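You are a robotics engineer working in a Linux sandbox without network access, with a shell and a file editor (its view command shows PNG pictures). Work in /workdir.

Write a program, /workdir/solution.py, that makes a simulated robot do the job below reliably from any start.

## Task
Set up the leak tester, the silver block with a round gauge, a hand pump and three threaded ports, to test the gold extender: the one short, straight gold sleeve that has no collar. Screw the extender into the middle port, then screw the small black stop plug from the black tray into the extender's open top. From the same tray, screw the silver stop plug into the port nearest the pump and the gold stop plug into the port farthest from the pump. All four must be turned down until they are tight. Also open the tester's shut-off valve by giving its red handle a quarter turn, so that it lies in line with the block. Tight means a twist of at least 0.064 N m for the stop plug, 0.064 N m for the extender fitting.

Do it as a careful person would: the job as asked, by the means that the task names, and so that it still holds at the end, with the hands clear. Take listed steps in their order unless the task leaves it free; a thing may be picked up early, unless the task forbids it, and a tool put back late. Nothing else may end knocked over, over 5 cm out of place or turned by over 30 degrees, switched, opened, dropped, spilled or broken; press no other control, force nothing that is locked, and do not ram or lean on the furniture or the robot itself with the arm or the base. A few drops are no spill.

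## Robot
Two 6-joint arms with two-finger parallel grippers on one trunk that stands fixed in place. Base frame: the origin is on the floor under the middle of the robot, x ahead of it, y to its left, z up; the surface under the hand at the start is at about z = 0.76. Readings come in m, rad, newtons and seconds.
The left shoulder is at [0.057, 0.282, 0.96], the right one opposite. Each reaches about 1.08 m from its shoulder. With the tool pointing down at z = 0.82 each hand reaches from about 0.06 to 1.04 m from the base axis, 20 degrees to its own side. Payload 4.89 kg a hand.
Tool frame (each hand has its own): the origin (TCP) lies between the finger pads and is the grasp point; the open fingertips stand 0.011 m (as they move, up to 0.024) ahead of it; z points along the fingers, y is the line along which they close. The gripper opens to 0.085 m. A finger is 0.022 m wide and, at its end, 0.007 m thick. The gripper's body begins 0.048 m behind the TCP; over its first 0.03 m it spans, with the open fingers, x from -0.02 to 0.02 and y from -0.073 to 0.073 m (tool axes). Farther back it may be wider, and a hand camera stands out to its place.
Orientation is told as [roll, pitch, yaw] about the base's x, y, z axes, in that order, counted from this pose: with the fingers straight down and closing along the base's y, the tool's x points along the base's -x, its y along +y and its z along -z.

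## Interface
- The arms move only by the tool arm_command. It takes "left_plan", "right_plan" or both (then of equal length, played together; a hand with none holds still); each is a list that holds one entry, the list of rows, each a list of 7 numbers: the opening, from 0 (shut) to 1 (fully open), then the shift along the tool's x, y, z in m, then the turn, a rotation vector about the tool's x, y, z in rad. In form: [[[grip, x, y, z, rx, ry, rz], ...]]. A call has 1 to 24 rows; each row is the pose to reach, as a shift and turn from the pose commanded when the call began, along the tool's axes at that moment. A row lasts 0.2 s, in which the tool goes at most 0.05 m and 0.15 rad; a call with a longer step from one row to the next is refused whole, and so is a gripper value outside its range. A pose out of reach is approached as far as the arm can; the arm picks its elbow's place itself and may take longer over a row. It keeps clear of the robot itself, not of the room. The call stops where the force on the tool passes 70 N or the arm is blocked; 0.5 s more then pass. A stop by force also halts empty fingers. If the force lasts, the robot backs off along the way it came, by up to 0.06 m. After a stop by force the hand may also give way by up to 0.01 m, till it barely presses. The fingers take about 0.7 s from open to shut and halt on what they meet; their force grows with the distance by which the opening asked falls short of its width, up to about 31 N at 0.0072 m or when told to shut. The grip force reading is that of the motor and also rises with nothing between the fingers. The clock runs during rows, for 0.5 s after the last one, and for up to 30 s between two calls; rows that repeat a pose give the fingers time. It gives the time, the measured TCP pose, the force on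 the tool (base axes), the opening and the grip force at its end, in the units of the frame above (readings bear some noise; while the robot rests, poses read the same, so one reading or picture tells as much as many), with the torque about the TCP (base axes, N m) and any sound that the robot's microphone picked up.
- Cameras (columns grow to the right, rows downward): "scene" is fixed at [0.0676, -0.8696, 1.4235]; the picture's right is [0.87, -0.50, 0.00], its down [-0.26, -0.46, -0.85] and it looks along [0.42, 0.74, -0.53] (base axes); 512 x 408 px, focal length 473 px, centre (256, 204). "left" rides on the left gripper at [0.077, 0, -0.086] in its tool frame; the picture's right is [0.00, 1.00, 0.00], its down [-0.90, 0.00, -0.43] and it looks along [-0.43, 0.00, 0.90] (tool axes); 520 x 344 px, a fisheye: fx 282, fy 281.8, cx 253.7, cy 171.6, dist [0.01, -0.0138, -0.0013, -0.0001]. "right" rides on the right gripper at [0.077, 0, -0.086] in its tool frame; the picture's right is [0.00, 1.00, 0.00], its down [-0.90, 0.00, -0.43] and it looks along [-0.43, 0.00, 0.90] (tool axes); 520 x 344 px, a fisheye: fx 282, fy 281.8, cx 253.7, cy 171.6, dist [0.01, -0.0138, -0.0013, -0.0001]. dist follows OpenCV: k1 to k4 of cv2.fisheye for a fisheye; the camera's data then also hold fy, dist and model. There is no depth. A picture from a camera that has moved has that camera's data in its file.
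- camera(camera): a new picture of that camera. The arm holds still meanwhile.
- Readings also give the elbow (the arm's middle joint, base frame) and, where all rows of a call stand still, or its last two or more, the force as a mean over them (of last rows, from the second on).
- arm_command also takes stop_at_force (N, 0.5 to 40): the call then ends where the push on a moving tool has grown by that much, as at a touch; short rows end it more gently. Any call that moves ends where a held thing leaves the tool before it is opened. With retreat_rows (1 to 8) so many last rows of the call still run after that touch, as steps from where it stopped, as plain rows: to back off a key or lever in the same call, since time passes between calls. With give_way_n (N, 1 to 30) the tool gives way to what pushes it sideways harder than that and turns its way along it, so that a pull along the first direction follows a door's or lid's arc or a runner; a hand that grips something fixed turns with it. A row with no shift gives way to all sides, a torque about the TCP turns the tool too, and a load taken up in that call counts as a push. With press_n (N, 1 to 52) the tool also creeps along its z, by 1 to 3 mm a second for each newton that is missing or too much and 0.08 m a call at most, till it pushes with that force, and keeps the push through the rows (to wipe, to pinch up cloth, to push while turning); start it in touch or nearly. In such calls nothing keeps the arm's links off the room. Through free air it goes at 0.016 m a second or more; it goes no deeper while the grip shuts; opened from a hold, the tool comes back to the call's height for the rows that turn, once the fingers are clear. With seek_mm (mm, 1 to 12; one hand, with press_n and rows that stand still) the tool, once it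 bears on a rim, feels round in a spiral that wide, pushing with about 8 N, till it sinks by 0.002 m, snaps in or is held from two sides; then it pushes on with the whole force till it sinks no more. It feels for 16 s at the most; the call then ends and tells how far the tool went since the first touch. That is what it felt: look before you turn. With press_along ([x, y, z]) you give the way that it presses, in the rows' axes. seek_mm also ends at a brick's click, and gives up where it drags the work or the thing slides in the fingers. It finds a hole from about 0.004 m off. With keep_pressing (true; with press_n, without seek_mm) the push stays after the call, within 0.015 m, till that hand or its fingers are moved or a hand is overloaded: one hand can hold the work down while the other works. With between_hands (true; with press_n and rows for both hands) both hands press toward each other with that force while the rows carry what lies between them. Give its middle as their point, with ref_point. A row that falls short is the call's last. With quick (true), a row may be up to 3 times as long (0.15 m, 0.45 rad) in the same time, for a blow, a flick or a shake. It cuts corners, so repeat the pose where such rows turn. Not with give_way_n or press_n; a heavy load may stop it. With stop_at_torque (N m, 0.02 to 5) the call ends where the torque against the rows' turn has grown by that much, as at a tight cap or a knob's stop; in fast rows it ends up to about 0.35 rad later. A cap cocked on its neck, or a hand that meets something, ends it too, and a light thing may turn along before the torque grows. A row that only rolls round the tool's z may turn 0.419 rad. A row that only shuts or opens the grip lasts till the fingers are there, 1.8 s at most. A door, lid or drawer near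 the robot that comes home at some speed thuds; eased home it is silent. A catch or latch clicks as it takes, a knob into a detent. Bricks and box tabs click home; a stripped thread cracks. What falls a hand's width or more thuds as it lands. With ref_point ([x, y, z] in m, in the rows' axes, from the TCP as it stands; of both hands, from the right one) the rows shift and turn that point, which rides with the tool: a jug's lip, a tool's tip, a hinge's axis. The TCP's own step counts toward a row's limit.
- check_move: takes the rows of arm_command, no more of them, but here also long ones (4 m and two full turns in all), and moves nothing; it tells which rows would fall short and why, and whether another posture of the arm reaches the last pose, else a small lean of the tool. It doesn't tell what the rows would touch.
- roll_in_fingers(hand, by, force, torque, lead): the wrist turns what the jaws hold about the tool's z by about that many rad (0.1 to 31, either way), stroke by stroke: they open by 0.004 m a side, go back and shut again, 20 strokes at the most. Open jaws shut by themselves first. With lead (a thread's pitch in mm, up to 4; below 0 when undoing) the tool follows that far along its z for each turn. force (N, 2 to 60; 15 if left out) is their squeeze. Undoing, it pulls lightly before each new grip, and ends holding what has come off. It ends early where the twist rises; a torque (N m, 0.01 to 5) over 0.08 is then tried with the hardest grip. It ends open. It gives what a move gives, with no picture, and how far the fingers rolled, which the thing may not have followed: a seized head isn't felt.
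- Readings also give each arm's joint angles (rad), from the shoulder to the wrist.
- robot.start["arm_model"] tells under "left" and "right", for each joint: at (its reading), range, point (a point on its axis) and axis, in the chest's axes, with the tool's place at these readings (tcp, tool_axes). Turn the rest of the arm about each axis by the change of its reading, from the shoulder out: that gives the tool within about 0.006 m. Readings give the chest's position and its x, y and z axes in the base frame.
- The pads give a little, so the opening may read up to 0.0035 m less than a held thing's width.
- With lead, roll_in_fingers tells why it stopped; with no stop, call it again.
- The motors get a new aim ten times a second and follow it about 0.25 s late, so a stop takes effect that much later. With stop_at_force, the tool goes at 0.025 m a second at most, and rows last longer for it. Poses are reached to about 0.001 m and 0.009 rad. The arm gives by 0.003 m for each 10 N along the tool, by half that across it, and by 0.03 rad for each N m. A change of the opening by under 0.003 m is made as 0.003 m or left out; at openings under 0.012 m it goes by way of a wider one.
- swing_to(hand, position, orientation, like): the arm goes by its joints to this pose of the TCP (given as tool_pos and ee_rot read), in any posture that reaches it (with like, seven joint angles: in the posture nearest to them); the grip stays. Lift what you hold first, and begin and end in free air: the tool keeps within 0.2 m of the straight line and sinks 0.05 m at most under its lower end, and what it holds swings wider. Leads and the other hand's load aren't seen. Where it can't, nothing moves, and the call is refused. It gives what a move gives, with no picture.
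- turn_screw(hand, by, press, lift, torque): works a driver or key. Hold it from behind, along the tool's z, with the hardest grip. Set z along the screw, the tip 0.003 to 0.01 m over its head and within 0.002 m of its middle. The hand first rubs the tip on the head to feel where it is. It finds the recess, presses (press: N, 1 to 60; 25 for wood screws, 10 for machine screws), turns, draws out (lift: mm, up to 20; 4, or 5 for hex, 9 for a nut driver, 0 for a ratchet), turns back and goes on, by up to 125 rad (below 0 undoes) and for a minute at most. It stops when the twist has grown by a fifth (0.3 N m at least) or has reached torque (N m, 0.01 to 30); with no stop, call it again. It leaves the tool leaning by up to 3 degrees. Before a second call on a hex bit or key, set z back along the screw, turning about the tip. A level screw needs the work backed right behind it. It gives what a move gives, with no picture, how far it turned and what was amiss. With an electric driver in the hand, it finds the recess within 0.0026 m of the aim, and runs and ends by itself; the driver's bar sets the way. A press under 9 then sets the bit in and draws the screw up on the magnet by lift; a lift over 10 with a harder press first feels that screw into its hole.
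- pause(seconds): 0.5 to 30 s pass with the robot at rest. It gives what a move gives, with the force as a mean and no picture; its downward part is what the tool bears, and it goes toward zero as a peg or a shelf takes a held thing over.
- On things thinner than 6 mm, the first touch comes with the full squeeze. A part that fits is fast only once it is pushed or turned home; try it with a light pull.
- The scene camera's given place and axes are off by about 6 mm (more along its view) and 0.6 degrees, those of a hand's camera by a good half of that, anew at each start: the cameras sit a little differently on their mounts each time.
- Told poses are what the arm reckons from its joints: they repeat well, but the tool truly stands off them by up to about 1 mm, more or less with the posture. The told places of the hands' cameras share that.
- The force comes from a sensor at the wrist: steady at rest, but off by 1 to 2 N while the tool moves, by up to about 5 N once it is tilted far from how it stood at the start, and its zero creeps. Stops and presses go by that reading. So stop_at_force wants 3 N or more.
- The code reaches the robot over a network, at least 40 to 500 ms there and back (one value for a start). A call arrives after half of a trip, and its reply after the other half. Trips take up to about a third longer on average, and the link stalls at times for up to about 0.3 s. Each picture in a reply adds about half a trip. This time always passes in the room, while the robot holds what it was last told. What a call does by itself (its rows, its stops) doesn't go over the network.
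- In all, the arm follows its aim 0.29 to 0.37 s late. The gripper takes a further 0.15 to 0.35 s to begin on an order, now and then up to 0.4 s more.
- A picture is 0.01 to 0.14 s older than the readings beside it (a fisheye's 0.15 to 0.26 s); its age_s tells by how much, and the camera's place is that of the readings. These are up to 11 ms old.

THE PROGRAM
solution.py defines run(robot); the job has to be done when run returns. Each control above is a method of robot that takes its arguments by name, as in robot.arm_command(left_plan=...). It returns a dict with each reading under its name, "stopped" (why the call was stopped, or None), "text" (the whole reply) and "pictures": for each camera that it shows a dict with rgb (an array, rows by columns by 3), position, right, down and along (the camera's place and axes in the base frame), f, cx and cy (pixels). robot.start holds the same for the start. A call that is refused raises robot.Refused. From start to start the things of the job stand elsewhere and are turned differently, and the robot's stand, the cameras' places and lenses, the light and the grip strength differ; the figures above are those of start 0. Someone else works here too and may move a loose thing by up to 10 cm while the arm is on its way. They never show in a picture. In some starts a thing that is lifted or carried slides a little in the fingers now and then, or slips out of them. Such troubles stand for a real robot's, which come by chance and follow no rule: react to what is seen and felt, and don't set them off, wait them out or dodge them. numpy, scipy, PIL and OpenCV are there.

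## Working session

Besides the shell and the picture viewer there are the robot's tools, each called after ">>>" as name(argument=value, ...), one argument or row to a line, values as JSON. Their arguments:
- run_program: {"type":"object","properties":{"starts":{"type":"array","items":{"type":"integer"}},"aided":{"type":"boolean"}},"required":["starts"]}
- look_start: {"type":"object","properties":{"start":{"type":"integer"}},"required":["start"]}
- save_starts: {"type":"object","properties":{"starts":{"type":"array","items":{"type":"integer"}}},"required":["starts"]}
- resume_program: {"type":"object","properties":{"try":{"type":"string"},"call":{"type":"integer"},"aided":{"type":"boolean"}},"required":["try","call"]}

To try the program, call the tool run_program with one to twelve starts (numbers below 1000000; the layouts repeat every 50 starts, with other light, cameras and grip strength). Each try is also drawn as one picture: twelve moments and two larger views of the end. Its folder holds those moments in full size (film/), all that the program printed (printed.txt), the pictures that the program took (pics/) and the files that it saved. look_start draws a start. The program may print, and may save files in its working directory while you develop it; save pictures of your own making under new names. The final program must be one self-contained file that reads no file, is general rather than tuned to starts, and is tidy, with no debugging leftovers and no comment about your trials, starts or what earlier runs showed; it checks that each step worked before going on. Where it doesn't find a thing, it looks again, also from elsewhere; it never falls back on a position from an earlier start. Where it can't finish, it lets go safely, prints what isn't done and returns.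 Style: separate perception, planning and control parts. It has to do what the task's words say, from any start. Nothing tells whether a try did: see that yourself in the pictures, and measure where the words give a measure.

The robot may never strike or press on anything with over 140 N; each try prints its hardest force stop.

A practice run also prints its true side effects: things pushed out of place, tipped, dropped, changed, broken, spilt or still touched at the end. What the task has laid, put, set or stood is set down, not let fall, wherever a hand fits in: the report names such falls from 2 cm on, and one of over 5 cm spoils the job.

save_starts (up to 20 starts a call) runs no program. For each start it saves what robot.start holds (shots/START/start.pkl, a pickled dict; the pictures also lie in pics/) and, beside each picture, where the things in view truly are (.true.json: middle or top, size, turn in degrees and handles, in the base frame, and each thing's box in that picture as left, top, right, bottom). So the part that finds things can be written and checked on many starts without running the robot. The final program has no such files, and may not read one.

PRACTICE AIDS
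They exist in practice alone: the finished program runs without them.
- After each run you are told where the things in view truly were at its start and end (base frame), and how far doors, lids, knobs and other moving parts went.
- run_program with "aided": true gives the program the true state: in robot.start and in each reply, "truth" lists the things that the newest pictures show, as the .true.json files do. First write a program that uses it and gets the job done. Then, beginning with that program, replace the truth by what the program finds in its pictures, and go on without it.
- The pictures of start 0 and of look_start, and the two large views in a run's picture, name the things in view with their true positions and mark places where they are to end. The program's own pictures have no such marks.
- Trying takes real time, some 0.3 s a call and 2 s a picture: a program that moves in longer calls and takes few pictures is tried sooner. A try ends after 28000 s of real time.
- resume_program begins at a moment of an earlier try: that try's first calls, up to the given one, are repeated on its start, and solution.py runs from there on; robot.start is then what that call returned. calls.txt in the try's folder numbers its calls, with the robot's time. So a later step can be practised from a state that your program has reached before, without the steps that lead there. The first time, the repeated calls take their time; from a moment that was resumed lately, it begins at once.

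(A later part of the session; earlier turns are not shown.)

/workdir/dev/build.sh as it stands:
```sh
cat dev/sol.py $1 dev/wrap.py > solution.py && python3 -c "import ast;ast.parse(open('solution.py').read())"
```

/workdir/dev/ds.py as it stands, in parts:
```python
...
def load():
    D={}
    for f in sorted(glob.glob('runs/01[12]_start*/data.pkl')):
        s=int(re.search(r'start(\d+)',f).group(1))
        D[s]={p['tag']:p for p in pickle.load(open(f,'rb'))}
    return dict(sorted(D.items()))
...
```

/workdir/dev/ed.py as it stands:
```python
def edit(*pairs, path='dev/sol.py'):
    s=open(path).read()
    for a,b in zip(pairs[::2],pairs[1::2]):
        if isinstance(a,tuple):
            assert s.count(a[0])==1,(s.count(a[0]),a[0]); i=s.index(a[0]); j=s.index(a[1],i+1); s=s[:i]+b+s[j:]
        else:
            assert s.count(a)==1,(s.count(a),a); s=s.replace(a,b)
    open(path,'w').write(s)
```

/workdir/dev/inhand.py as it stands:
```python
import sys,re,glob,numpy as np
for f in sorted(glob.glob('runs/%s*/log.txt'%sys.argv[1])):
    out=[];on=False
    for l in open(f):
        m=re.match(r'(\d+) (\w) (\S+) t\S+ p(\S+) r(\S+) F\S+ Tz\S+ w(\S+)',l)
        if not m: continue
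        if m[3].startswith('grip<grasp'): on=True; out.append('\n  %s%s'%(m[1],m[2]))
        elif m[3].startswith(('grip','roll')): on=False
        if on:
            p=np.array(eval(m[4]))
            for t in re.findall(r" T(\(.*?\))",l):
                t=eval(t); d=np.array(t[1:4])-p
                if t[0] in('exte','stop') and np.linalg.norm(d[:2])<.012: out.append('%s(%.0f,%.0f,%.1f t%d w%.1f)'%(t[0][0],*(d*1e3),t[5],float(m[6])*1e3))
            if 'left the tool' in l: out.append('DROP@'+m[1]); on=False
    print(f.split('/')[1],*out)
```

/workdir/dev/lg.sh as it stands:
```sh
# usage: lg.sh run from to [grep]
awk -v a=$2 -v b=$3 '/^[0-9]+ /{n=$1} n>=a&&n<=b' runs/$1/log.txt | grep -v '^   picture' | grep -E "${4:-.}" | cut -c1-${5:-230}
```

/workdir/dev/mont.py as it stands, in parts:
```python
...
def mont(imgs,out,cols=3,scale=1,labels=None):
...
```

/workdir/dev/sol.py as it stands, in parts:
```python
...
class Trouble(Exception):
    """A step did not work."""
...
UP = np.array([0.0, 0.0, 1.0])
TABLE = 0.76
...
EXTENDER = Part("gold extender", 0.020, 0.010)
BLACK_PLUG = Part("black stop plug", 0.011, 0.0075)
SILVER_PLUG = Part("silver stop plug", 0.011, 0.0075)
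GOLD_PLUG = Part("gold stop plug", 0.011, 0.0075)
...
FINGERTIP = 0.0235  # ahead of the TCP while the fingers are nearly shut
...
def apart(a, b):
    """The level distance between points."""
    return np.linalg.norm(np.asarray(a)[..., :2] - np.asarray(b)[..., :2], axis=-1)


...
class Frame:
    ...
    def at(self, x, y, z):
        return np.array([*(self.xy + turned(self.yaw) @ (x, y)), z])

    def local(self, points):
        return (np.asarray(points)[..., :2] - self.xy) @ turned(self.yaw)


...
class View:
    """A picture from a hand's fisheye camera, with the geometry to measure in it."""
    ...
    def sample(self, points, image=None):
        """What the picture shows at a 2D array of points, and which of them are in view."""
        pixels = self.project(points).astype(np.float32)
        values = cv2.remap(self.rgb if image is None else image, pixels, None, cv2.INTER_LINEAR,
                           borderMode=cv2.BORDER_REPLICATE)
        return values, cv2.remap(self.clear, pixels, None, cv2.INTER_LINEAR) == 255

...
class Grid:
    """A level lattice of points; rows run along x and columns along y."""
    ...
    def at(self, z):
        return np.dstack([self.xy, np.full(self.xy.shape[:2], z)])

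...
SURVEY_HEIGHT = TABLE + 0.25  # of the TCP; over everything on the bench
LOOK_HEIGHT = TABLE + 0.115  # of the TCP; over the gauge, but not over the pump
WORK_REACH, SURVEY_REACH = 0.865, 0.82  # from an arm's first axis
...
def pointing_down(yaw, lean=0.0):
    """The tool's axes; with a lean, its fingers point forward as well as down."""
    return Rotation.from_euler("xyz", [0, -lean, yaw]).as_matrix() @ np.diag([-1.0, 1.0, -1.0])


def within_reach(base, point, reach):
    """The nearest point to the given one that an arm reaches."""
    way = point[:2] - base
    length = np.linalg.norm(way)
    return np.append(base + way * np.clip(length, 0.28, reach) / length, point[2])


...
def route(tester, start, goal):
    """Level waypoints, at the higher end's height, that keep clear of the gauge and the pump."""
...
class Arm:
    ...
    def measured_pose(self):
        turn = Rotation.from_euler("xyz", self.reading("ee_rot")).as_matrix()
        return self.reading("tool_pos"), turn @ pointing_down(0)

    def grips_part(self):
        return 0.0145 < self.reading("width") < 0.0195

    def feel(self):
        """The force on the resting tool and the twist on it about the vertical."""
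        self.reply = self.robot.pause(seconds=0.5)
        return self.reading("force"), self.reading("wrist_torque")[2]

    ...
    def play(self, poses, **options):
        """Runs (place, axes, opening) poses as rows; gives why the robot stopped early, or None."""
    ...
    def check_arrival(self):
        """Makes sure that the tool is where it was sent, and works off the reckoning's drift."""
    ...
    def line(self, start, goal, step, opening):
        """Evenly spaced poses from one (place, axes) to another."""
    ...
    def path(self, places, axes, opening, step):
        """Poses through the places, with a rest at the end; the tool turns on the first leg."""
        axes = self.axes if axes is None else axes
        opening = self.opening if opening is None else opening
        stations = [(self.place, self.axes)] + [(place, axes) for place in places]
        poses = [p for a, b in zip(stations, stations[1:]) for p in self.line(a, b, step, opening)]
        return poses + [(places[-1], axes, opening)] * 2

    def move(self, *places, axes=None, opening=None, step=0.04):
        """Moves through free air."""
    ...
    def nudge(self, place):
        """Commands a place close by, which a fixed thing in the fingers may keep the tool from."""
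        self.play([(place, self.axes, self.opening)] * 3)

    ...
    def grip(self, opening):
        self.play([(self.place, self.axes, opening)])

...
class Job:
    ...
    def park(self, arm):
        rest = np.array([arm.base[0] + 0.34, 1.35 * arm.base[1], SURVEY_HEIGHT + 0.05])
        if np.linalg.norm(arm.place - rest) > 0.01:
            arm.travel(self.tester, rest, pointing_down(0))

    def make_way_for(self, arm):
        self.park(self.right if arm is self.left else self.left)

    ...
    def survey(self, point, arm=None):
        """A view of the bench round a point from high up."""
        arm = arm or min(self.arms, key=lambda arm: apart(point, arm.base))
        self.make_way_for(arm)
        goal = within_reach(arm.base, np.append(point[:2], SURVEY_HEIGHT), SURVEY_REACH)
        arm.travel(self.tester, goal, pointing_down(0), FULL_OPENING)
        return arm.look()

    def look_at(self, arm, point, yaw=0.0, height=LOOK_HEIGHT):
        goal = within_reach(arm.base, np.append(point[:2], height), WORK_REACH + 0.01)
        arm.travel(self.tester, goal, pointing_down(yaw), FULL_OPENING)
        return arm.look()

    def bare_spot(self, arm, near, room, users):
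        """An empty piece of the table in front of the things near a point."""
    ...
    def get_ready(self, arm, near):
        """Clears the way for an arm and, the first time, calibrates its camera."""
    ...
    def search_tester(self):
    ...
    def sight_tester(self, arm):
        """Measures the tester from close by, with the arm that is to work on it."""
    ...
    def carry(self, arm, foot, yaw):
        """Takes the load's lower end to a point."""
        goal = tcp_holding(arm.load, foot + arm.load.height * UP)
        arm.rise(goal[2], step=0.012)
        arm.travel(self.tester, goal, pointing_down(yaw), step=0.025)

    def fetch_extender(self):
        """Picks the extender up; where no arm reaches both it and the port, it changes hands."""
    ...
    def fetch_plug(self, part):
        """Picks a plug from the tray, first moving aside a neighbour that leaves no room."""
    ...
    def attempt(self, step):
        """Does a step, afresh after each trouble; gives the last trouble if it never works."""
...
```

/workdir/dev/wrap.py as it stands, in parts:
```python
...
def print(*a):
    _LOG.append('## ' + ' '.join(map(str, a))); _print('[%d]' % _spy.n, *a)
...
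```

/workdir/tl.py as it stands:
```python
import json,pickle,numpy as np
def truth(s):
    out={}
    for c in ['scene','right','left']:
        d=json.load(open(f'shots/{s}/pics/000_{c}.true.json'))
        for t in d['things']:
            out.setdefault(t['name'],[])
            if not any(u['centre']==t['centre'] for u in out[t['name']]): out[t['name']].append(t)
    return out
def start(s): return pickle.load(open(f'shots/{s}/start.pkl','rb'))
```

```bash
cd /workdir && sh dev/lg.sh 014_start1 24 46 . 260;  sh dev/lg.sh 014_start6 26 42 . 260; python3 dev/inhand.py 014
```

```text
24 L look<look_at<get_ready
25 L move<travel<look_at t52.9 p[0.3858,-0.2734,0.8402] r[0.0,-0.002,-1.5] F[0.2,-0.4,-0.8] Tz0.0 w0.0853 f0.0 
26 L look<look_at<get_ready
27 L move<travel<look_at t57.3 p[0.3858,-0.2235,0.84] r[0.002,-0.005,0.0] F[0.2,-0.3,-0.6] Tz-0.01 w0.0853 f0.1 
28 L look<look_at<get_ready
29 L move<travel<look_at t61.6 p[0.3853,-0.2733,0.8402] r[-0.003,-0.002,1.499] F[0.2,-0.2,-0.1] Tz-0.01 w0.0853 f0.0 
30 L look<look_at<get_ready
   fit_mount -> [0.0016, 0.0019, 0.0099, -0.0008, -0.0024, 0.0036] (2.0s)
31 L move<rise<travel t65.7 p[0.3862,-0.2731,0.8748] r[-0.003,-0.002,1.499] F[0.5,-0.2,-0.7] Tz-0.02 w0.0853 f0.0 
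32 L move<travel<look_at t69.4 p[0.5182,-0.2712,0.8749] r[0.002,0.0,-0.002] F[0.0,-0.3,-0.6] Tz0.0 w0.0853 f0.1 
33 L look<look_at<sight_extender
   find_extender -> [0.5224, -0.2712, 0.78] (0.1s)
34 L move<travel<look_at t72.9 p[0.5225,-0.2713,0.8751] r[-0.002,0.0,0.897] F[0.2,-0.3,-0.5] Tz0.0 w0.0853 f0.0 
35 L look<look_at<sight_extender
   find_extender -> [0.5224, -0.2717, 0.78] (0.1s)
36 L move<travel<look_at t79.2 p[0.5306,0.1529,0.8741] r[-0.005,0.002,0.01] F[0.1,0.1,-0.5] Tz0.0 w0.0853 f0.0 
37 L look<look_at<sight_tester
   measure_tester -> ('Frame', [0.5435, 0.155], 0.011) (0.1s)
   plan_grasp -> [0.0, 0.008] (0.0s)
38 L move<travel<pick t84.7 p[0.5228,-0.2717,0.8184] r[-0.005,-0.002,0.004] F[0.4,-0.1,0.1] Tz0.0 w0.0244 f0.1  T('exte',0.472,-0.228,0.77,72.0,0)
39 L look<pick<fetch_extender
   pinpoint -> None (0.0s)
## Trouble: the gold extender was no longer where it had been seen.
40 L move<rise<let_go t87.1 p[0.5224,-0.2715,0.875] r[-0.005,-0.002,0.004] F[0.3,0.3,-0.8] Tz-0.01 w0.0244 f0.1 
41 L move<travel<look_at t89.5 p[0.5224,-0.2718,0.8749] r[0.002,-0.003,0.004] F[0.3,0.0,-0.5] Tz-0.01 w0.0853 f0.0 
42 L look<look_at<sight_extender
   find_extender -> [0.4719, -0.2282, 0.78] (0.1s)
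43 L move<travel<look_at t93.0 p[0.4718,-0.228,0.875] r[0.0,-0.001,0.899] F[0.9,-0.2,-0.4] Tz0.0 w0.0853 f0.1 
44 L look<look_at<sight_extender
   find_extender -> [0.4714, -0.2282, 0.78] (0.1s)
45 L move<travel<look_at t97.5 p[0.5342,0.155,0.8748] r[-0.001,0.0,0.009] F[0.4,0.1,-0.2] Tz-0.01 w0.0853 f0.0 
46 L look<look_at<sight_tester
   measure_tester -> ('Frame', [0.5439, 0.155], 0.011) (0.1s)
   plan_grasp -> [0.0, 0.008] (0.0s)
26 L move<travel<look_at t44.7 p[0.3863,-0.0355,0.8402] r[-0.003,0.002,-0.005] F[-0.2,-0.4,0.0] Tz0.0 w0.0852 f0.1 
27 L look<look_at<get_ready
28 L move<travel<look_at t48.2 p[0.386,-0.0854,0.8401] r[0.002,0.002,1.501] F[0.4,0.0,-0.1] Tz0.0 w0.0852 f0.0 
29 L look<look_at<get_ready
   fit_mount -> [0.0013, 0.001, 0.0058, 0.0084, 0.0033, -0.0013] (2.0s)
30 L move<rise<travel t51.5 p[0.3861,-0.086,0.8749] r[0.002,0.002,1.499] F[-0.4,-0.3,-0.2] Tz-0.01 w0.0852 f0.0 
31 L move<travel<look_at t54.7 p[0.4998,-0.0854,0.8752] r[0.002,0.003,-0.003] F[-0.3,0.4,0.2] Tz-0.01 w0.0852 f0.1 
32 L look<look_at<sight_extender
   find_extender -> [0.4993, -0.0843, 0.78] (0.1s)
33 L move<travel<look_at t57.5 p[0.4994,-0.0842,0.8751] r[0.002,-0.004,0.899] F[-0.1,0.2,0.2] Tz-0.01 w0.0852 f0.1 
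34 L look<look_at<sight_extender
   find_extender -> [0.4998, -0.0848, 0.78] (0.1s)
35 L move<travel<look_at t62.2 p[0.5352,0.2024,0.8752] r[0.0,-0.005,0.005] F[-0.6,0.2,0.2] Tz-0.01 w0.0852 f0.1 
36 L look<look_at<sight_tester
   measure_tester -> ('Frame', [0.5446, 0.2053], 0.008) (0.0s)
   plan_grasp -> [0.0, 0.008] (0.0s)
37 L move<travel<pick t66.0 p[0.4996,-0.0852,0.8188] r[-0.004,-0.002,-0.004] F[-0.5,0.3,0.3] Tz0.02 w0.024 f0.1  T('exte',0.484,0.0,0.77,-83.0,0)
38 L look<pick<fetch_extender
   pinpoint -> None (0.0s)
## Trouble: the gold extender was no longer where it had been seen.
39 L move<rise<let_go t67.5 p[0.4995,-0.0848,0.8756] r[-0.004,-0.002,-0.004] F[0.1,0.2,0.2] Tz0.01 w0.024 f0.1 
40 L move<travel<look_at t68.9 p[0.4997,-0.0847,0.8746] r[0.002,0.0,0.002] F[-0.2,0.3,0.2] Tz0.0 w0.0848 f0.1 
41 L look<look_at<sight_extender
   find_extender -> [0.4838, 0.0007, 0.78] (0.1s)
42 L move<travel<look_at t71.5 p[0.4836,0.0008,0.875] r[0.0,0.0,0.902] F[0.2,-0.3,-0.1] Tz0.01 w0.0848 f0.0 
014_start1 
  51L e(1,-0,-23.3 t0 w17.2) e(1,0,-23.1 t0 w16.8) e(1,0,-22.9 t0 w16.8) e(1,-0,-23.1 t0 w16.8) 
  110L s(0,0,-22.3 t0 w18.0) s(1,0,-21.7 t0 w18.0) s(1,-0,-22.3 t1 w18.0) s(1,-1,-22.3 t1 w17.6) s(1,-0,-22.1 t1 w17.6) 
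  124L s(2,0,-21.9 t1 w18.0) s(2,0,-22.2 t1 w18.0) s(1,0,-21.6 t1 w18.0) s(1,1,-21.4 t1 w18.0) s(1,0,-21.3 t0 w18.0) 
  192L s(0,-1,-22.1 t0 w18.0) s(1,-0,-21.7 t1 w18.0) s(1,0,-21.4 t1 w18.0) s(1,0,-22.0 t0 w17.6) 
  254L s(0,-1,-22.3 t1 w18.0) s(-0,-1,-22.1 t1 w18.0) s(1,0,-22.1 t1 w18.0) s(0,0,-22.3 t1 w18.0) s(1,-0,-22.0 t0 w18.0)
014_start11 
  42L e(1,0,-23.6 t0 w16.8) e(1,0,-23.7 t0 w16.8) e(1,1,-23.5 t0 w16.8) e(1,1,-23.6 t0 w16.8) e(1,0,-23.3 t0 w16.8) 
  92L s(1,0,-22.1 t0 w18.2) s(1,0,-21.9 t0 w18.2) s(1,0,-21.6 t0 w18.2) s(1,0,-21.8 t0 w18.2) s(1,0,-22.0 t0 w18.2) 
  106L s(1,0,-21.5 t0 w18.2) s(1,0,-22.1 t0 w18.2) s(1,0,-21.9 t0 w18.2) s(1,0,-21.6 t0 w18.2) 
  158L s(2,-0,-21.3 t0 w17.5) s(1,0,-23.1 t0 w17.5) s(1,0,-23.2 t0 w17.5) s(2,1,-23.4 t0 w17.2) 
  205L s(1,-1,-22.0 t0 w17.5) s(1,0,-21.6 t0 w17.5) s(1,0,-21.6 t0 w17.5) s(1,0,-21.9 t0 w17.5)
014_start15 
  41L e(1,0,-23.5 t0 w16.8) e(0,1,-23.4 t0 w16.8) e(1,1,-23.3 t0 w16.8) e(1,0,-23.4 t0 w16.8) 
  106L s(0,0,-21.7 t0 w18.0) s(-0,0,-22.0 t0 w18.0) s(1,0,-21.8 t0 w18.0) s(1,-0,-21.8 t0 w18.0) s(0,0,-21.8 t0 w18.0) 
  120L s(1,-0,-22.3 t1 w18.0) s(0,1,-22.1 t1 w18.0) s(0,1,-22.1 t1 w18.0) s(0,1,-21.9 t1 w18.0) s(0,0,-21.9 t0 w18.0) 
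  185L s(-0,-0,-21.4 t0 w18.0) s(1,0,-21.9 t1 w18.0) s(1,0,-21.9 t1 w18.0) s(0,0,-22.2 t0 w17.5) 
  263L s(-1,-0,-21.8 t0 w18.0) s(-0,-0,-21.9 t0 w18.0) s(0,0,-21.8 t0 w18.0) s(-0,0,-22.1 t0 w18.0)
014_start2
014_start20 
  39R e(0,-0,-23.7 t0 w17.2) e(1,-0,-23.8 t0 w17.2) e(1,-0,-23.6 t0 w17.2) e(1,0,-23.4 t0 w17.2) 
  113L s(-0,1,-22.2 t0 w17.9) s(0,1,-22.3 t0 w17.9) s(1,1,-22.4 t0 w17.9) s(0,-0,-22.4 t0 w17.9) s(0,0,-22.4 t0 w17.9) 
  127L s(0,1,-22.3 t0 w17.9) s(-0,0,-22.3 t0 w17.9) s(0,1,-21.9 t0 w17.9) s(0,1,-22.6 t0 w17.9) s(0,1,-22.5 t0 w17.9) 
  213L s(-1,0,-22.3 t0 w17.2) s(-0,1,-21.9 t0 w17.2) s(0,1,-21.3 t0 w17.2) s(0,1,-21.6 t0 w17.2) s(0,1,-21.3 t0 w17.2) 
  289L s(-1,1,-22.5 t0 w17.9) s(-1,1,-21.8 t0 w17.9) s(-1,1,-22.0 t0 w17.9) s(-1,1,-22.0 t0 w17.9) s(-1,0,-22.3 t0 w17.9)
014_start25 
  42R e(-0,-0,-23.0 t0 w17.2) e(-1,0,-23.1 t0 w17.2) DROP@44
014_start6 
  50L e(0,1,-24.0 t0 w16.8) e(0,0,-24.0 t0 w16.8) e(0,0,-24.4 t0 w16.8) e(-0,0,-24.0 t0 w16.8) e(0,0,-24.0 t0 w16.8) 
  104L s(0,0,-21.7 t0 w18.0) s(-0,0,-21.5 t0 w18.0) s(1,0,-21.4 t0 w18.0) s(1,0,-21.1 t0 w18.0) s(0,0,-21.7 t0 w18.0) 
  118L s(1,0,-22.2 t1 w18.0) s(1,1,-21.9 t1 w18.0) s(1,1,-21.9 t1 w18.0) s(0,1,-21.3 t1 w18.0) s(1,1,-22.5 t0 w18.0) 
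  168L s(-0,-0,-22.1 t0 w18.0) s(-0,0,-22.0 t0 w18.0) s(-0,0,-21.9 t0 w18.0) s(0,0,-22.6 t0 w17.7) 
  221L s(0,-0,-21.9 t0 w18.0) s(0,0,-21.7 t0 w17.7) s(-0,0,-22.0 t0 w17.7) s(-0,0,-21.8 t0 w17.7)
014_start9 
  40R e(-1,-0,-24.5 t0 w16.8) e(-0,0,-23.8 t1 w16.8) e(-0,0,-23.7 t1 w16.8) e(-1,0,-23.8 t1 w16.8) 
  72L e(-0,-0,-23.6 t1 w16.8) e(0,-0,-23.3 t1 w16.8) e(-0,-1,-24.2 t1 w16.8) e(-0,-1,-24.1 t1 w16.8) e(-0,-1,-23.6 t0 w16.8) 
  138L s(0,-0,-22.2 t0 w17.6) s(0,-0,-21.9 t0 w17.6) s(-0,-1,-22.5 t0 w17.6) s(1,-0,-22.3 t0 w17.6) s(1,-0,-22.3 t0 w17.6) 
  152L s(-0,-1,-22.3 t0 w18.0) s(-0,-1,-22.1 t0 w18.0) s(-0,-1,-21.8 t1 w18.0) s(-0,-1,-22.5 t0 w18.0) 
  210L s(-1,-0,-21.8 t0 w17.6) s(-0,-0,-21.8 t0 w17.6) s(-0,-1,-21.9 t0 w17.6) s(-1,-1,-21.8 t0 w17.6) s(-0,-1,-21.3 t0 w17.6) 
  279L s(-1,-1,-22.2 t0 w18.0) s(-1,-1,-21.7 t0 w18.0) s(1,-1,-22.2 t0 w18.0) s(-0,-1,-21.6 t0 w18.0) s(0,-0,-21.9 t0 w18.0)
```

```bash
cd /workdir && cat dev/mont.py; cat > dev/vw.py <<'E'
import pickle,cv2,numpy as np,sys
sys.path.insert(0,'dev')
import sol
def views(run):
    out=[]
    for p in pickle.load(open('runs/%s/views.pkl'%run,'rb')):
        p['rgb']=cv2.imdecode(p['png'],1)
        v=sol.View(p,p['tcp'],p['R'],p['width'],p['mount']); v.p=p; out.append(v)
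    return out
def top(v,c,half,step):
    g=sol.Grid(np.array(c),half,step); rgb,seen=v.sample(g.at(c[2]))
    return np.uint8(np.clip(rgb,0,255))[::-1,::-1].copy()
E
python3 - <<'E'
import sys; sys.path.insert(0,'dev')
from vw import *; from mont import mont
V=views('014_start25')
sel=[v for v in V if 45<v.p['call']<120 and sol.apart(v.tcp,[.56,-.323])<.07]
print([(v.p['call'],v.tcp.round(3).tolist()) for v in sel])
mont([v.p['rgb'] for v in sel[:4]],'v/m.png',2,1.5,[str(v.p['call']) for v in sel[:4]])
E
python3 -c "
import tl,json
for t in tl.truth(25): print(t)" | cut -c1-260
```

```text
import sys,pickle,numpy as np,cv2
def mont(imgs,out,cols=3,scale=1,labels=None):
    ims=[]
    for i,im in enumerate(imgs):
        im=cv2.resize(np.ascontiguousarray(im),None,fx=scale,fy=scale,interpolation=cv2.INTER_CUBIC if scale>1 else cv2.INTER_AREA)
        if im.ndim==2: im=cv2.cvtColor(im,cv2.COLOR_GRAY2RGB)
        if labels: cv2.putText(im,str(labels[i]),(3,12),0,0.42,(0,255,0),1)
        ims.append(im)
    h=max(i.shape[0] for i in ims); w=max(i.shape[1] for i in ims)
    rows=-(-len(ims)//cols)
    W=np.zeros((rows*h,cols*w,3),np.uint8)
    for i,im in enumerate(ims): W[i//cols*h:i//cols*h+im.shape[0],i%cols*w:i%cols*w+im.shape[1]]=im
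    cv2.imwrite(out,W[...,::-1])
if __name__=='__main__':
    S=pickle.load(open(sys.argv[1],'rb')); tags=sys.argv[2].split(',')
    sel=[p for p in S if p['tag'] in tags or tags==['all']]
    crop=eval(sys.argv[5]) if len(sys.argv)>5 else None
    mont([p['rgb'] if crop is None else p['rgb'][crop[1]:crop[3],crop[0]:crop[2]] for p in sel],'v/m.png',int(sys.argv[3]),float(sys.argv[4]),[p['tag'] for p in sel])
[(48, [0.613, -0.353, 0.875]), (50, [0.613, -0.353, 0.875]), (59, [0.56, -0.322, 0.875]), (61, [0.56, -0.322, 0.875])]
second test port
extender fitting
first test port
third test port
shut-off valve
elbow fitting swivel
poly bag
air pump plunger
elbow fitting
stop plug
```

View /workdir/v/m.png

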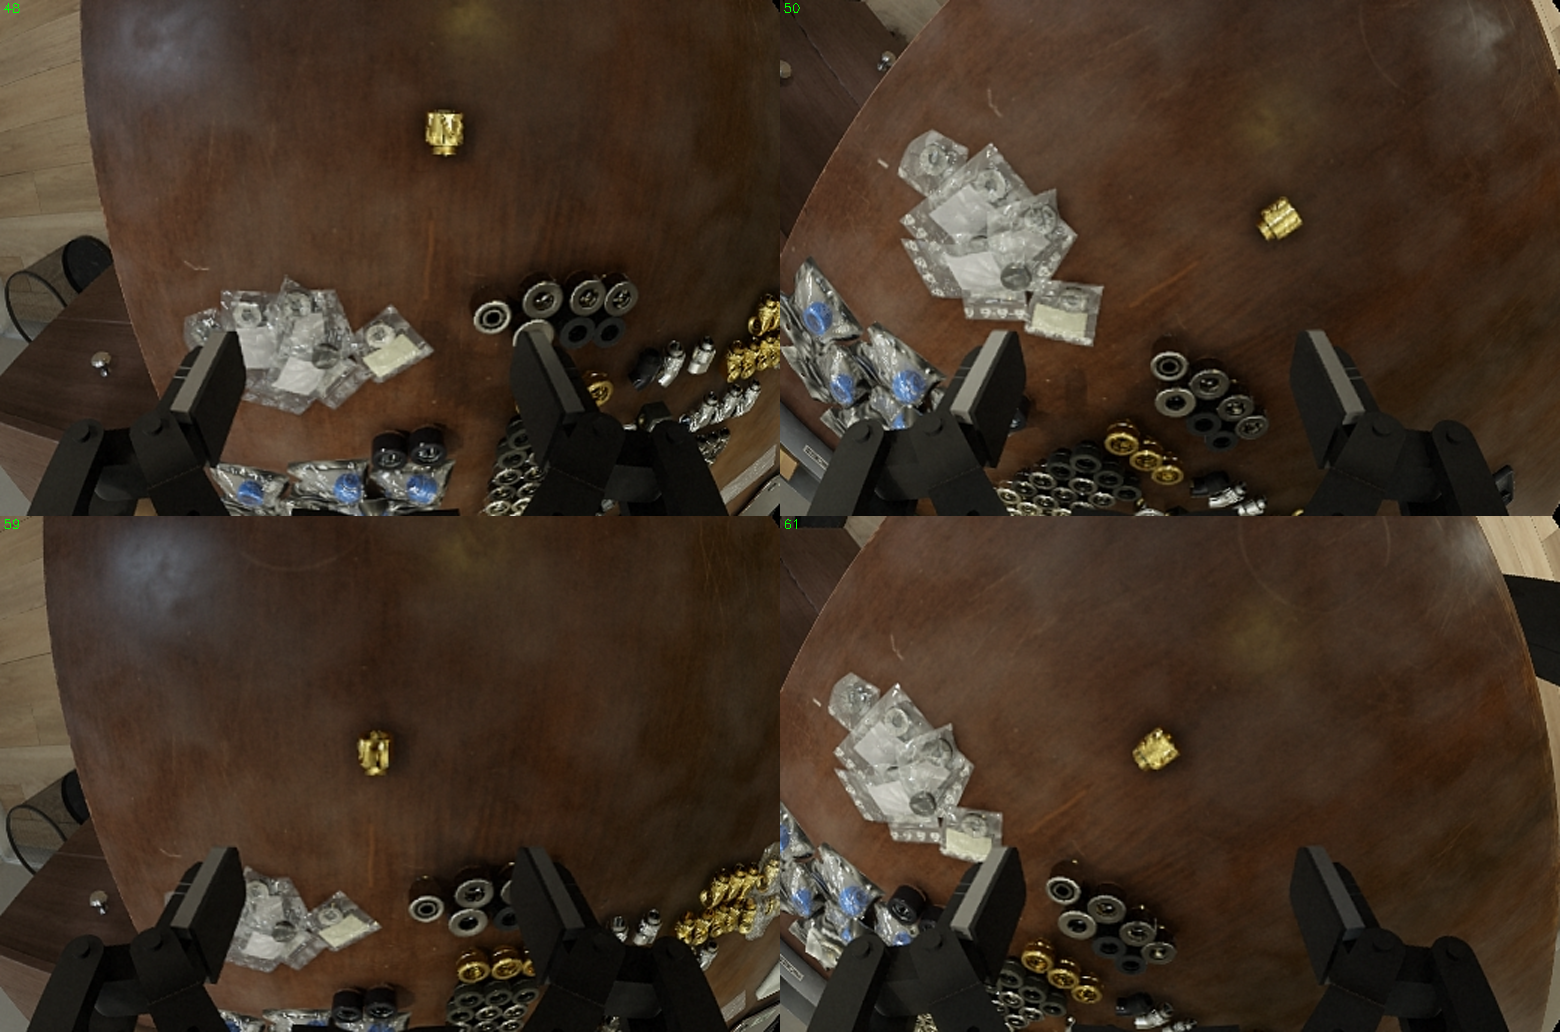

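```bash
cd /workdir && cat tl.py; python3 -c "
import json,glob
for f in sorted(glob.glob('shots/25/pics/*true.json'))[:1]:
    d=json.load(open(f)); d=d if isinstance(d,list) else d.get('things',d)
    for t in d: print(t)" | cut -c1-250; tail -5 dev/sol.py
```

```text
import json,pickle,numpy as np
def truth(s):
    out={}
    for c in ['scene','right','left']:
        d=json.load(open(f'shots/{s}/pics/000_{c}.true.json'))
        for t in d['things']:
            out.setdefault(t['name'],[])
            if not any(u['centre']==t['centre'] for u in out[t['name']]): out[t['name']].append(t)
    return out
def start(s): return pickle.load(open(f'shots/{s}/start.pkl','rb'))
{'name': 'second test port', 'centre': [0.645, 0.305, 0.796], 'size': [0.021, 0.021, 0.009], 'yaw': -90.0, 'tilt': 0, 'foot_top_z': [0.792, 0.801], 'box': [198, 174, 211, 187]}
{'name': 'extender fitting', 'centre': [0.613, -0.352, 0.77], 'size': [0.017, 0.017, 0.02], 'yaw': 100.0, 'tilt': 0, 'foot_top_z': [0.76, 0.78], 'box': [-19, 158, -12, 166]}
{'name': 'first test port', 'centre': [0.645, 0.351, 0.796], 'size': [0.021, 0.021, 0.009], 'yaw': -90.0, 'tilt': 0, 'foot_top_z': [0.792, 0.801], 'box': [224, 174, 235, 187]}
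{'name': 'third test port', 'centre': [0.645, 0.259, 0.796], 'size': [0.021, 0.021, 0.009], 'yaw': -90.0, 'tilt': 0, 'foot_top_z': [0.792, 0.801], 'box': [175, 174, 187, 186]}
{'name': 'shut-off valve', 'centre': [0.683, 0.385, 0.809], 'handles': [[0.683, 0.385, 0.81]], 'moves': 'turns', 'axis': [0.0, 0.0, -1.0], 'pivot': [0.683, 0.385, 0.796], 'now': 90.0, 'shut_open': [0.0, 90.0], 'box': [246, 192, 251, 212]}
{'name': 'elbow fitting swivel', 'centre': [0.666, -0.004, 0.769], 'moves': 'turns', 'axis': [1.0, -0.02, -0.04], 'pivot': [0.663, -0.004, 0.769], 'now': -0.0, 'shut_open': [0.0, 360.0], 'box': [72, 177, 80, 186]}
{'name': 'poly bag', 'centre': [0.669, 0.032, 0.77], 'size': [0.031, 0.053, 0.019], 'yaw': -90.0, 'tilt': 0, 'foot_top_z': [0.76, 0.779], 'box': [81, 172, 97, 193]}
{'name': 'poly bag', 'centre': [0.681, 0.082, 0.769], 'size': [0.068, 0.088, 0.018], 'yaw': -90.0, 'tilt': 0, 'foot_top_z': [0.76, 0.778], 'box': [91, 170, 125, 204]}
{'name': 'elbow fitting swivel', 'centre': [0.666, -0.024, 0.769], 'moves': 'turns', 'axis': [1.0, -0.02, -0.04], 'pivot': [0.662, -0.024, 0.769], 'now': -0.0, 'shut_open': [0.0, 360.0], 'box': [66, 177, 72, 186]}
{'name': 'air pump plunger', 'centre': [0.683, 0.423, 0.92], 'handles': [[0.683, 0.423, 0.932]], 'moves': 'slides', 'axis': [0.0, 0.0, -1.0], 'now': -0.0, 'shut_open': [0.0, 0.05], 'box': [261, 218, 285, 253]}
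{'name': 'elbow fitting', 'centre': [0.681, -0.006, 0.769], 'size': [0.018, 0.016, 0.017], 'yaw': -90.0, 'tilt': 93, 'foot_top_z': [0.758, 0.779], 'box': [72, 184, 81, 192]}
{'name': 'elbow fitting swivel', 'centre': [0.668, -0.044, 0.769], 'moves': 'turns', 'axis': [1.0, 0.02, -0.04], 'pivot': [0.664, -0.044, 0.769], 'now': -0.0, 'shut_open': [0.0, 360.0], 'box': [59, 178, 67, 187]}
{'name': 'elbow fitting', 'centre': [0.681, -0.025, 0.769], 'size': [0.018, 0.016, 0.017], 'yaw': -90.0, 'tilt': 93, 'foot_top_z': [0.758, 0.779], 'box': [66, 185, 73, 192]}
{'name': 'elbow fitting', 'centre': [0.683, -0.045, 0.769], 'size': [0.018, 0.016, 0.017], 'yaw': -88.0, 'tilt': 92, 'foot_top_z': [0.758, 0.779], 'box': [60, 185, 67, 193]}
{'name': 'elbow fitting swivel', 'centre': [0.704, -0.002, 0.769], 'moves': 'turns', 'axis': [0.99, 0.0, -0.1], 'pivot': [0.701, -0.002, 0.77], 'now': -0.0, 'shut_open': [0.0, 360.0], 'box': [77, 192, 85, 201]}
{'name': 'stop plug', 'centre': [0.497, 0.161, 0.769], 'size': [0.017, 0.017, 0.011], 'yaw': -37.0, 'tilt': 0, 'foot_top_z': [0.764, 0.775], 'box': [121, 95, 132, 107]}
        self.attempt(lambda: [self.park(arm) for arm in self.arms])


def run(robot):
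    Job(robot).run()
```

View /workdir/shots/25/pics/000_scene.png

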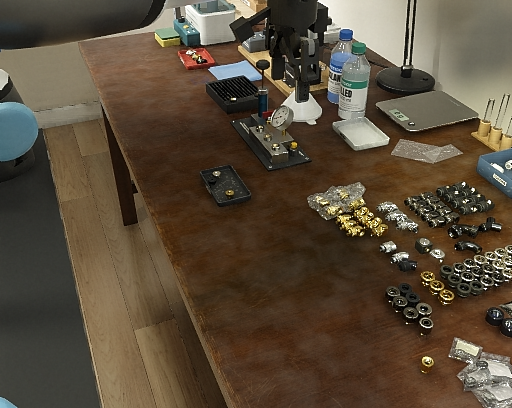

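```bash
cd /workdir && for s in 1 6 9 11 15 20; do echo == $s; grep -E "probe<push_valve|handle_angle" runs/014_start$s/log.txt | tail -2 | cut -c1-220; grep -B3 "tighten ->" runs/014_start$s/log.txt | grep -E "feel" | grep -oE "Tz[-0-9.]+" | tr '\n' ' '; echo; done; grep -E "tighten" runs/014_start20/log.txt | sed -E 's/^([0-9]+) . ([a-z]+)<.*Tz([-0-9.]+).*/\2:\3/' | tr '\n' ' ' | sed 's/roll://g; s/tighten ->/\n/g' | cut -c1-900
```

```text
== 1
313 L probe<push_valve<open_valve t765.2 p[0.5563,0.2236,0.8267] r[0.005,-0.598,0.012] F[-1.9,3.0,0.9] Tz-0.17 w0.0 f27.8  T('shut',0.583,0.235,0.809,4.2,None)
   handle_angle -> 0.0698 (0.0s)
Tz0.19 Tz0.15 Tz0.2 Tz0.12 
== 6
264 L probe<push_valve<open_valve t555.8 p[0.5575,0.2735,0.8269] r[-0.002,-0.594,0.005] F[-3.4,2.1,0.7] Tz-0.16 w0.0 f13.0  T('shut',0.583,0.285,0.809,-0.0,None)
   handle_angle -> 0.0349 (0.0s)
Tz0.15 Tz0.14 Tz0.15 Tz0.13 
== 9
339 L probe<push_valve<open_valve t768.4 p[0.808,0.224,0.8269] r[0.004,-0.6,0.0] F[-4.6,-0.3,1.0] Tz0.15 w0.0 f29.8  T('shut',0.833,0.235,0.809,0.1,None)
   handle_angle -> 0.0524 (0.0s)
Tz0.18 Tz0.2 Tz0.19 Tz0.15 
== 11
254 L probe<push_valve<open_valve t571.9 p[0.5573,0.2728,0.8267] r[0.002,-0.595,0.004] F[-3.5,2.7,0.8] Tz-0.03 w0.0 f24.3  T('shut',0.583,0.285,0.809,-0.0,None)
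   handle_angle -> 0.0349 (0.0s)
Tz0.15 Tz0.19 Tz0.12 Tz0.2 
== 15
329 L probe<push_valve<open_valve t672.4 p[0.5072,0.2238,0.8269] r[-0.003,-0.6,0.007] F[-3.3,1.6,-1.3] Tz-0.05 w0.0 f24.1  T('shut',0.533,0.235,0.809,0.7,None)
   handle_angle -> 0.0175 (0.0s)
Tz0.19 Tz0.13 Tz0.13 Tz0.2 
== 20
383 L probe<push_valve<open_valve t752.4 p[0.758,0.1722,0.827] r[-0.002,-0.597,0.007] F[-3.3,2.2,0.2] Tz-0.06 w0.0 f26.8  T('shut',0.783,0.185,0.809,0.2,None)
   handle_angle -> 0.0175 (0.0s)
Tz0.18 Tz0.24 Tz0.15 Tz0.16 
feel:0.0 grip:0.0 0.03 0.03 0.03 0.02 grip:0.0 move:0.0 feel:0.01 grip:0.03 0.03 0.02 0.02 0.02 grip:0.0 move:0.0 feel:0.0 grip:0.01 0.02 0.02 0.03 0.08 grip:0.0 move:0.01 feel:0.0 grip:-0.02 0.12 0.13 feel:0.12 0.25 feel:0.18 grip:0.01    
 True (0.1s) feel:0.01 grip:0.01 0.04 0.02 0.04 0.03 grip:0.02 move:0.02 feel:0.02 grip:0.01 0.03 0.04 0.04 0.01 grip:0.0 move:0.01 feel:0.01 grip:0.01 0.02 0.04 0.04 0.04 grip:0.02 move:0.04 feel:0.03 grip:0.03 0.02 0.03 0.02 0.03 grip:0.01 move:0.02 feel:0.02 grip:0.02 0.03 0.04 0.02 0.02 grip:0.03 move:0.01 feel:0.01 grip:0.03 0.04 0.04 0.03 0.04 grip:0.02 move:0.02 feel:0.02 grip:0.04 0.1 0.1 0.11 0.12 0.13 0.14 0.26 feel:0.24 grip:0.01    
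 True (0.2s) feel:0.04 grip:0.03 0.06 0.06 0.04 0.05 grip:0.01 move:0.01 feel:0.01 grip:0.0 0.05 0.04 0.06 0.06 0.08 0.06 grip:0.01 move:0.02 feel:0.02 grip:0.02 0.02 0.04 0.07 0.06 0.07 grip:0.01 move:0.0 feel:0.01 grip:0.01 0.07 0.05 0.13 0.04 0.06 0.05 0.06 grip:0.02 move:0.02 feel:0.01 grip:0.02 0.04 0.08 0.1 0.12 0.14 feel:0.12 0.16 feel:0.15 grip:0.03    
 True (0.1s) feel:0.0 grip:0.01 0.05 0.04 0.07 0.04 0.07 0.04 0.07 grip:0.02 move:0.0 feel:0.0 grip:0.01 0.04 0.05 0.05 0.05 0.03 0.05 grip:0.01 move:0.02 feel:0.01 grip:0.02 0.05 0.03 0.04 0.08 0.06 grip:0.03 move:0.02 feel:0.02 grip:0.03 0.06 0.04 0.05 0.05 0.05 grip:0.01 move:0.02 feel:0.02 grip:0.02 0.05 0.05 0.04 0.07 grip:0.03 move:0.01 feel:0.01 grip:0.04 0.04 0.07 0.05 0.06 0.05 0.04 grip:0.01 move:0.01 feel:0.01 grip:0.01 0.04 0.08 0.08 0.1 0.12 0.12 0.13 0.17 feel:0.16 grip:0.01    
 True (0.2s) 
```

```bash
cd /workdir && cp dev/sol.py dev/sol_014.py && python3 - <<'E'
import sys; sys.path.insert(0,'dev')
from ed import edit
edit(
('    def check_arrival(self):','    def line(self'),
'''    def has_arrived(self):
        """Whether the tool is where it was sent; also works off the reckoning's drift."""
        place, axes = self.measured_pose()
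        shift, turn = place - self.place, Rotation.from_matrix(axes @ self.axes.T).as_rotvec()
        placed, aligned = np.linalg.norm(shift) < 0.0025, np.linalg.norm(turn) < 0.04
        self.place = self.place + (0.15 if placed else 1.0) * shift
        self.axes = Rotation.from_rotvec((0.15 if aligned else 1.0) * turn).as_matrix() @ self.axes
        return placed and aligned

''',
('        stopped = self.play(self.path(places, axes, opening, step))','    def nudge('),
'''        axes = self.axes if axes is None else axes
        for way in (places, places[-1:]):
            stopped = self.play(self.path(way, axes, opening, step))
            self.check_load()
            if stopped:
                raise Trouble(f"the {self.side} arm was stopped: {stopped}")
            if self.has_arrived():
                return
        raise Trouble(f"the {self.side} arm fell short of a pose")

    def check_load(self):
        if self.load and self.reply["stopped"]:
            self.feel()
        if self.load and not self.grips_part():
            part, self.load = self.load, None
            raise Trouble(f"the {part.name} slipped out of the fingers")

''',
'''        axes = self.axes if axes is None else axes
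        opening = self.opening if opening is None else opening
        stations''','''        opening = self.opening if opening is None else opening
        stations''',
'self.path(places, None, None, step)','self.path(places, self.axes, None, step)',
'''        self.move(*route(tester, self.place, goal), goal, axes=axes, opening=opening, step=step)''',
'''        way = route(tester, self.place, goal)
        if self.place[2] > SURVEY_HEIGHT - 0.02:
            way = [within_reach(self.base, place, SURVEY_REACH) for place in way]
        self.move(*way, goal, axes=axes, opening=opening, step=step)''',
('    def make_way_for(self, arm):','    def survey('),
'''    def other(self, arm):
        return self.right if arm is self.left else self.left

    def arm_for(self, point):
        """An arm that reaches a point without crowding the other arm, or None."""
        return next((arm for arm in self.arms if apart(point, arm.base) < WORK_REACH
                     and apart(point, self.other(arm).base) > ELBOW_ROOM), None)

''',
'''        self.make_way_for(arm)
        goal''','''        self.park(self.other(arm))
        goal''',
('    def get_ready(self, arm, near):','                stations = (('),
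'''    def get_ready(self, arm):
        """Clears the way for an arm and, the first time, calibrates its camera."""
        self.park(self.other(arm))
        for height in (TABLE + 0.08, TABLE + 0.06):
            if arm.mount is None:
                spot = self.bare_spot(arm, (self.tester.xy[0], 0.7 * arm.base[1]), 0.1, [arm])
''',
'self.get_ready(arm, lead)','self.get_ready(arm)',
'''        self.get_ready(arm, self.tester.xy)
        self.sight''','''        self.get_ready(arm)
        self.sight''',
'''        self.get_ready(arm, self.tester.xy)
        for overshoot in (0.002, 0.003, 0.004, None):''','''        self.get_ready(arm)
        for overshoot in (0.003, 0.004, 0.005, None):''',
'''LANE = -0.07''','''ELBOW_ROOM = 0.4  # a hand keeps this far from the other arm's first axis
LANE = -0.07''',
)
E
cat > dev/x_drop.py <<'E'


# ---- experiment: drop the parts on purpose and photograph them ----
def run(robot):
    import pickle
    job = Job(robot); rng = np.random.default_rng(int(abs(robot.start['left_tool_pos'][0]) * 1e4 + 1e4 * robot.start['right_tool_pos'][2]))
    job.search_tester(); arm = job.left; job.get_ready(arm); job.sight_tester(arm)
    recs = []
    for part in (SILVER_PLUG, BLACK_PLUG, GOLD_PLUG, EXTENDER):
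        try:
            T = job.tester
            job.survey(T.at(-0.1, -0.03, 0), job.left); before = len(_META) - 1
            got = []
            job.attempt(lambda: got.append(job.fetch_extender() if part is EXTENDER else job.fetch_plug(part)))
            arm = got[0]
            kind = rng.choice(['tray', 'lane', 'plate', 'block'], p=[.35, .3, .2, .15] if part is not EXTENDER else [.05, .4, .3, .25])
            spot = {'tray': job.tray.at(rng.uniform(-.01, .02), rng.uniform(-.04, .04), TABLE + .04), 'lane': T.at(rng.uniform(-.1, -.06), rng.uniform(-.03, .1), TABLE + .04),
                    'plate': T.at(rng.uniform(-.05, -.03), rng.uniform(-.05, .05), TABLE + .05), 'block': T.at(rng.uniform(-.025, -.005), rng.uniform(-.05, .05), TABLE + .058)}[kind]
            job.carry(arm, spot, 0.0)
            lean = rng.uniform(0.4, 0.9); yaw = rng.uniform(-.5, .5) if kind in ('block', 'plate') else rng.uniform(-1.2, 1.2)
            tip = arm.place - FINGERTIP * UP + 0.004 * UP; axes = pointing_down(yaw, lean)
            arm.move(tip - axes[:, 2] * FINGERTIP, axes=axes)
            arm.load = None; arm.grip(0.03); arm.feel()
            arm.move(np.append(arm.place[:2], LOOK_HEIGHT), axes=pointing_down(0))
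            job.survey(T.at(-0.1, -0.03, 0), job.left); after = len(_META) - 1
            truth = robot.camera(camera='left')['truth']
            c = [t for t in truth if t['name'] == ('extender fitting' if part is EXTENDER else 'stop plug')]
            old = [r['truth']['centre'] for r in recs] + [t['centre'] for t in robot.start['truth'] if t['name'] == 'stop plug']
            c = [t for t in c if all(apart(t['centre'], o) > .003 for o in old)] or c
            t = min(c, key=lambda t: apart(t['centre'], spot))
            print(part.name, kind, round(lean, 2), np.round(T.local(t['centre']), 3), t['centre'][2], t['yaw'], t['tilt'])
            first = len(_META)
            for y in (0, 0.9, -0.9):
                job.look_at(job.left, T.at(min(T.local(t['centre'])[0], -0.01), T.local(t['centre'])[1], 0), y)
            recs.append(dict(part=part.name, kind=kind, truth=t, all=truth, before=before, after=after, views=list(range(first, len(_META))), tester=vars(job.tester), tray=vars(job.tray)))
            pickle.dump(recs, open('recs.pkl', 'wb'))
        except (Trouble, IndexError) as e:
            print('skip', part.name, e)
E
sh dev/build.sh dev/x_drop.py
```

```text
(no output)
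```

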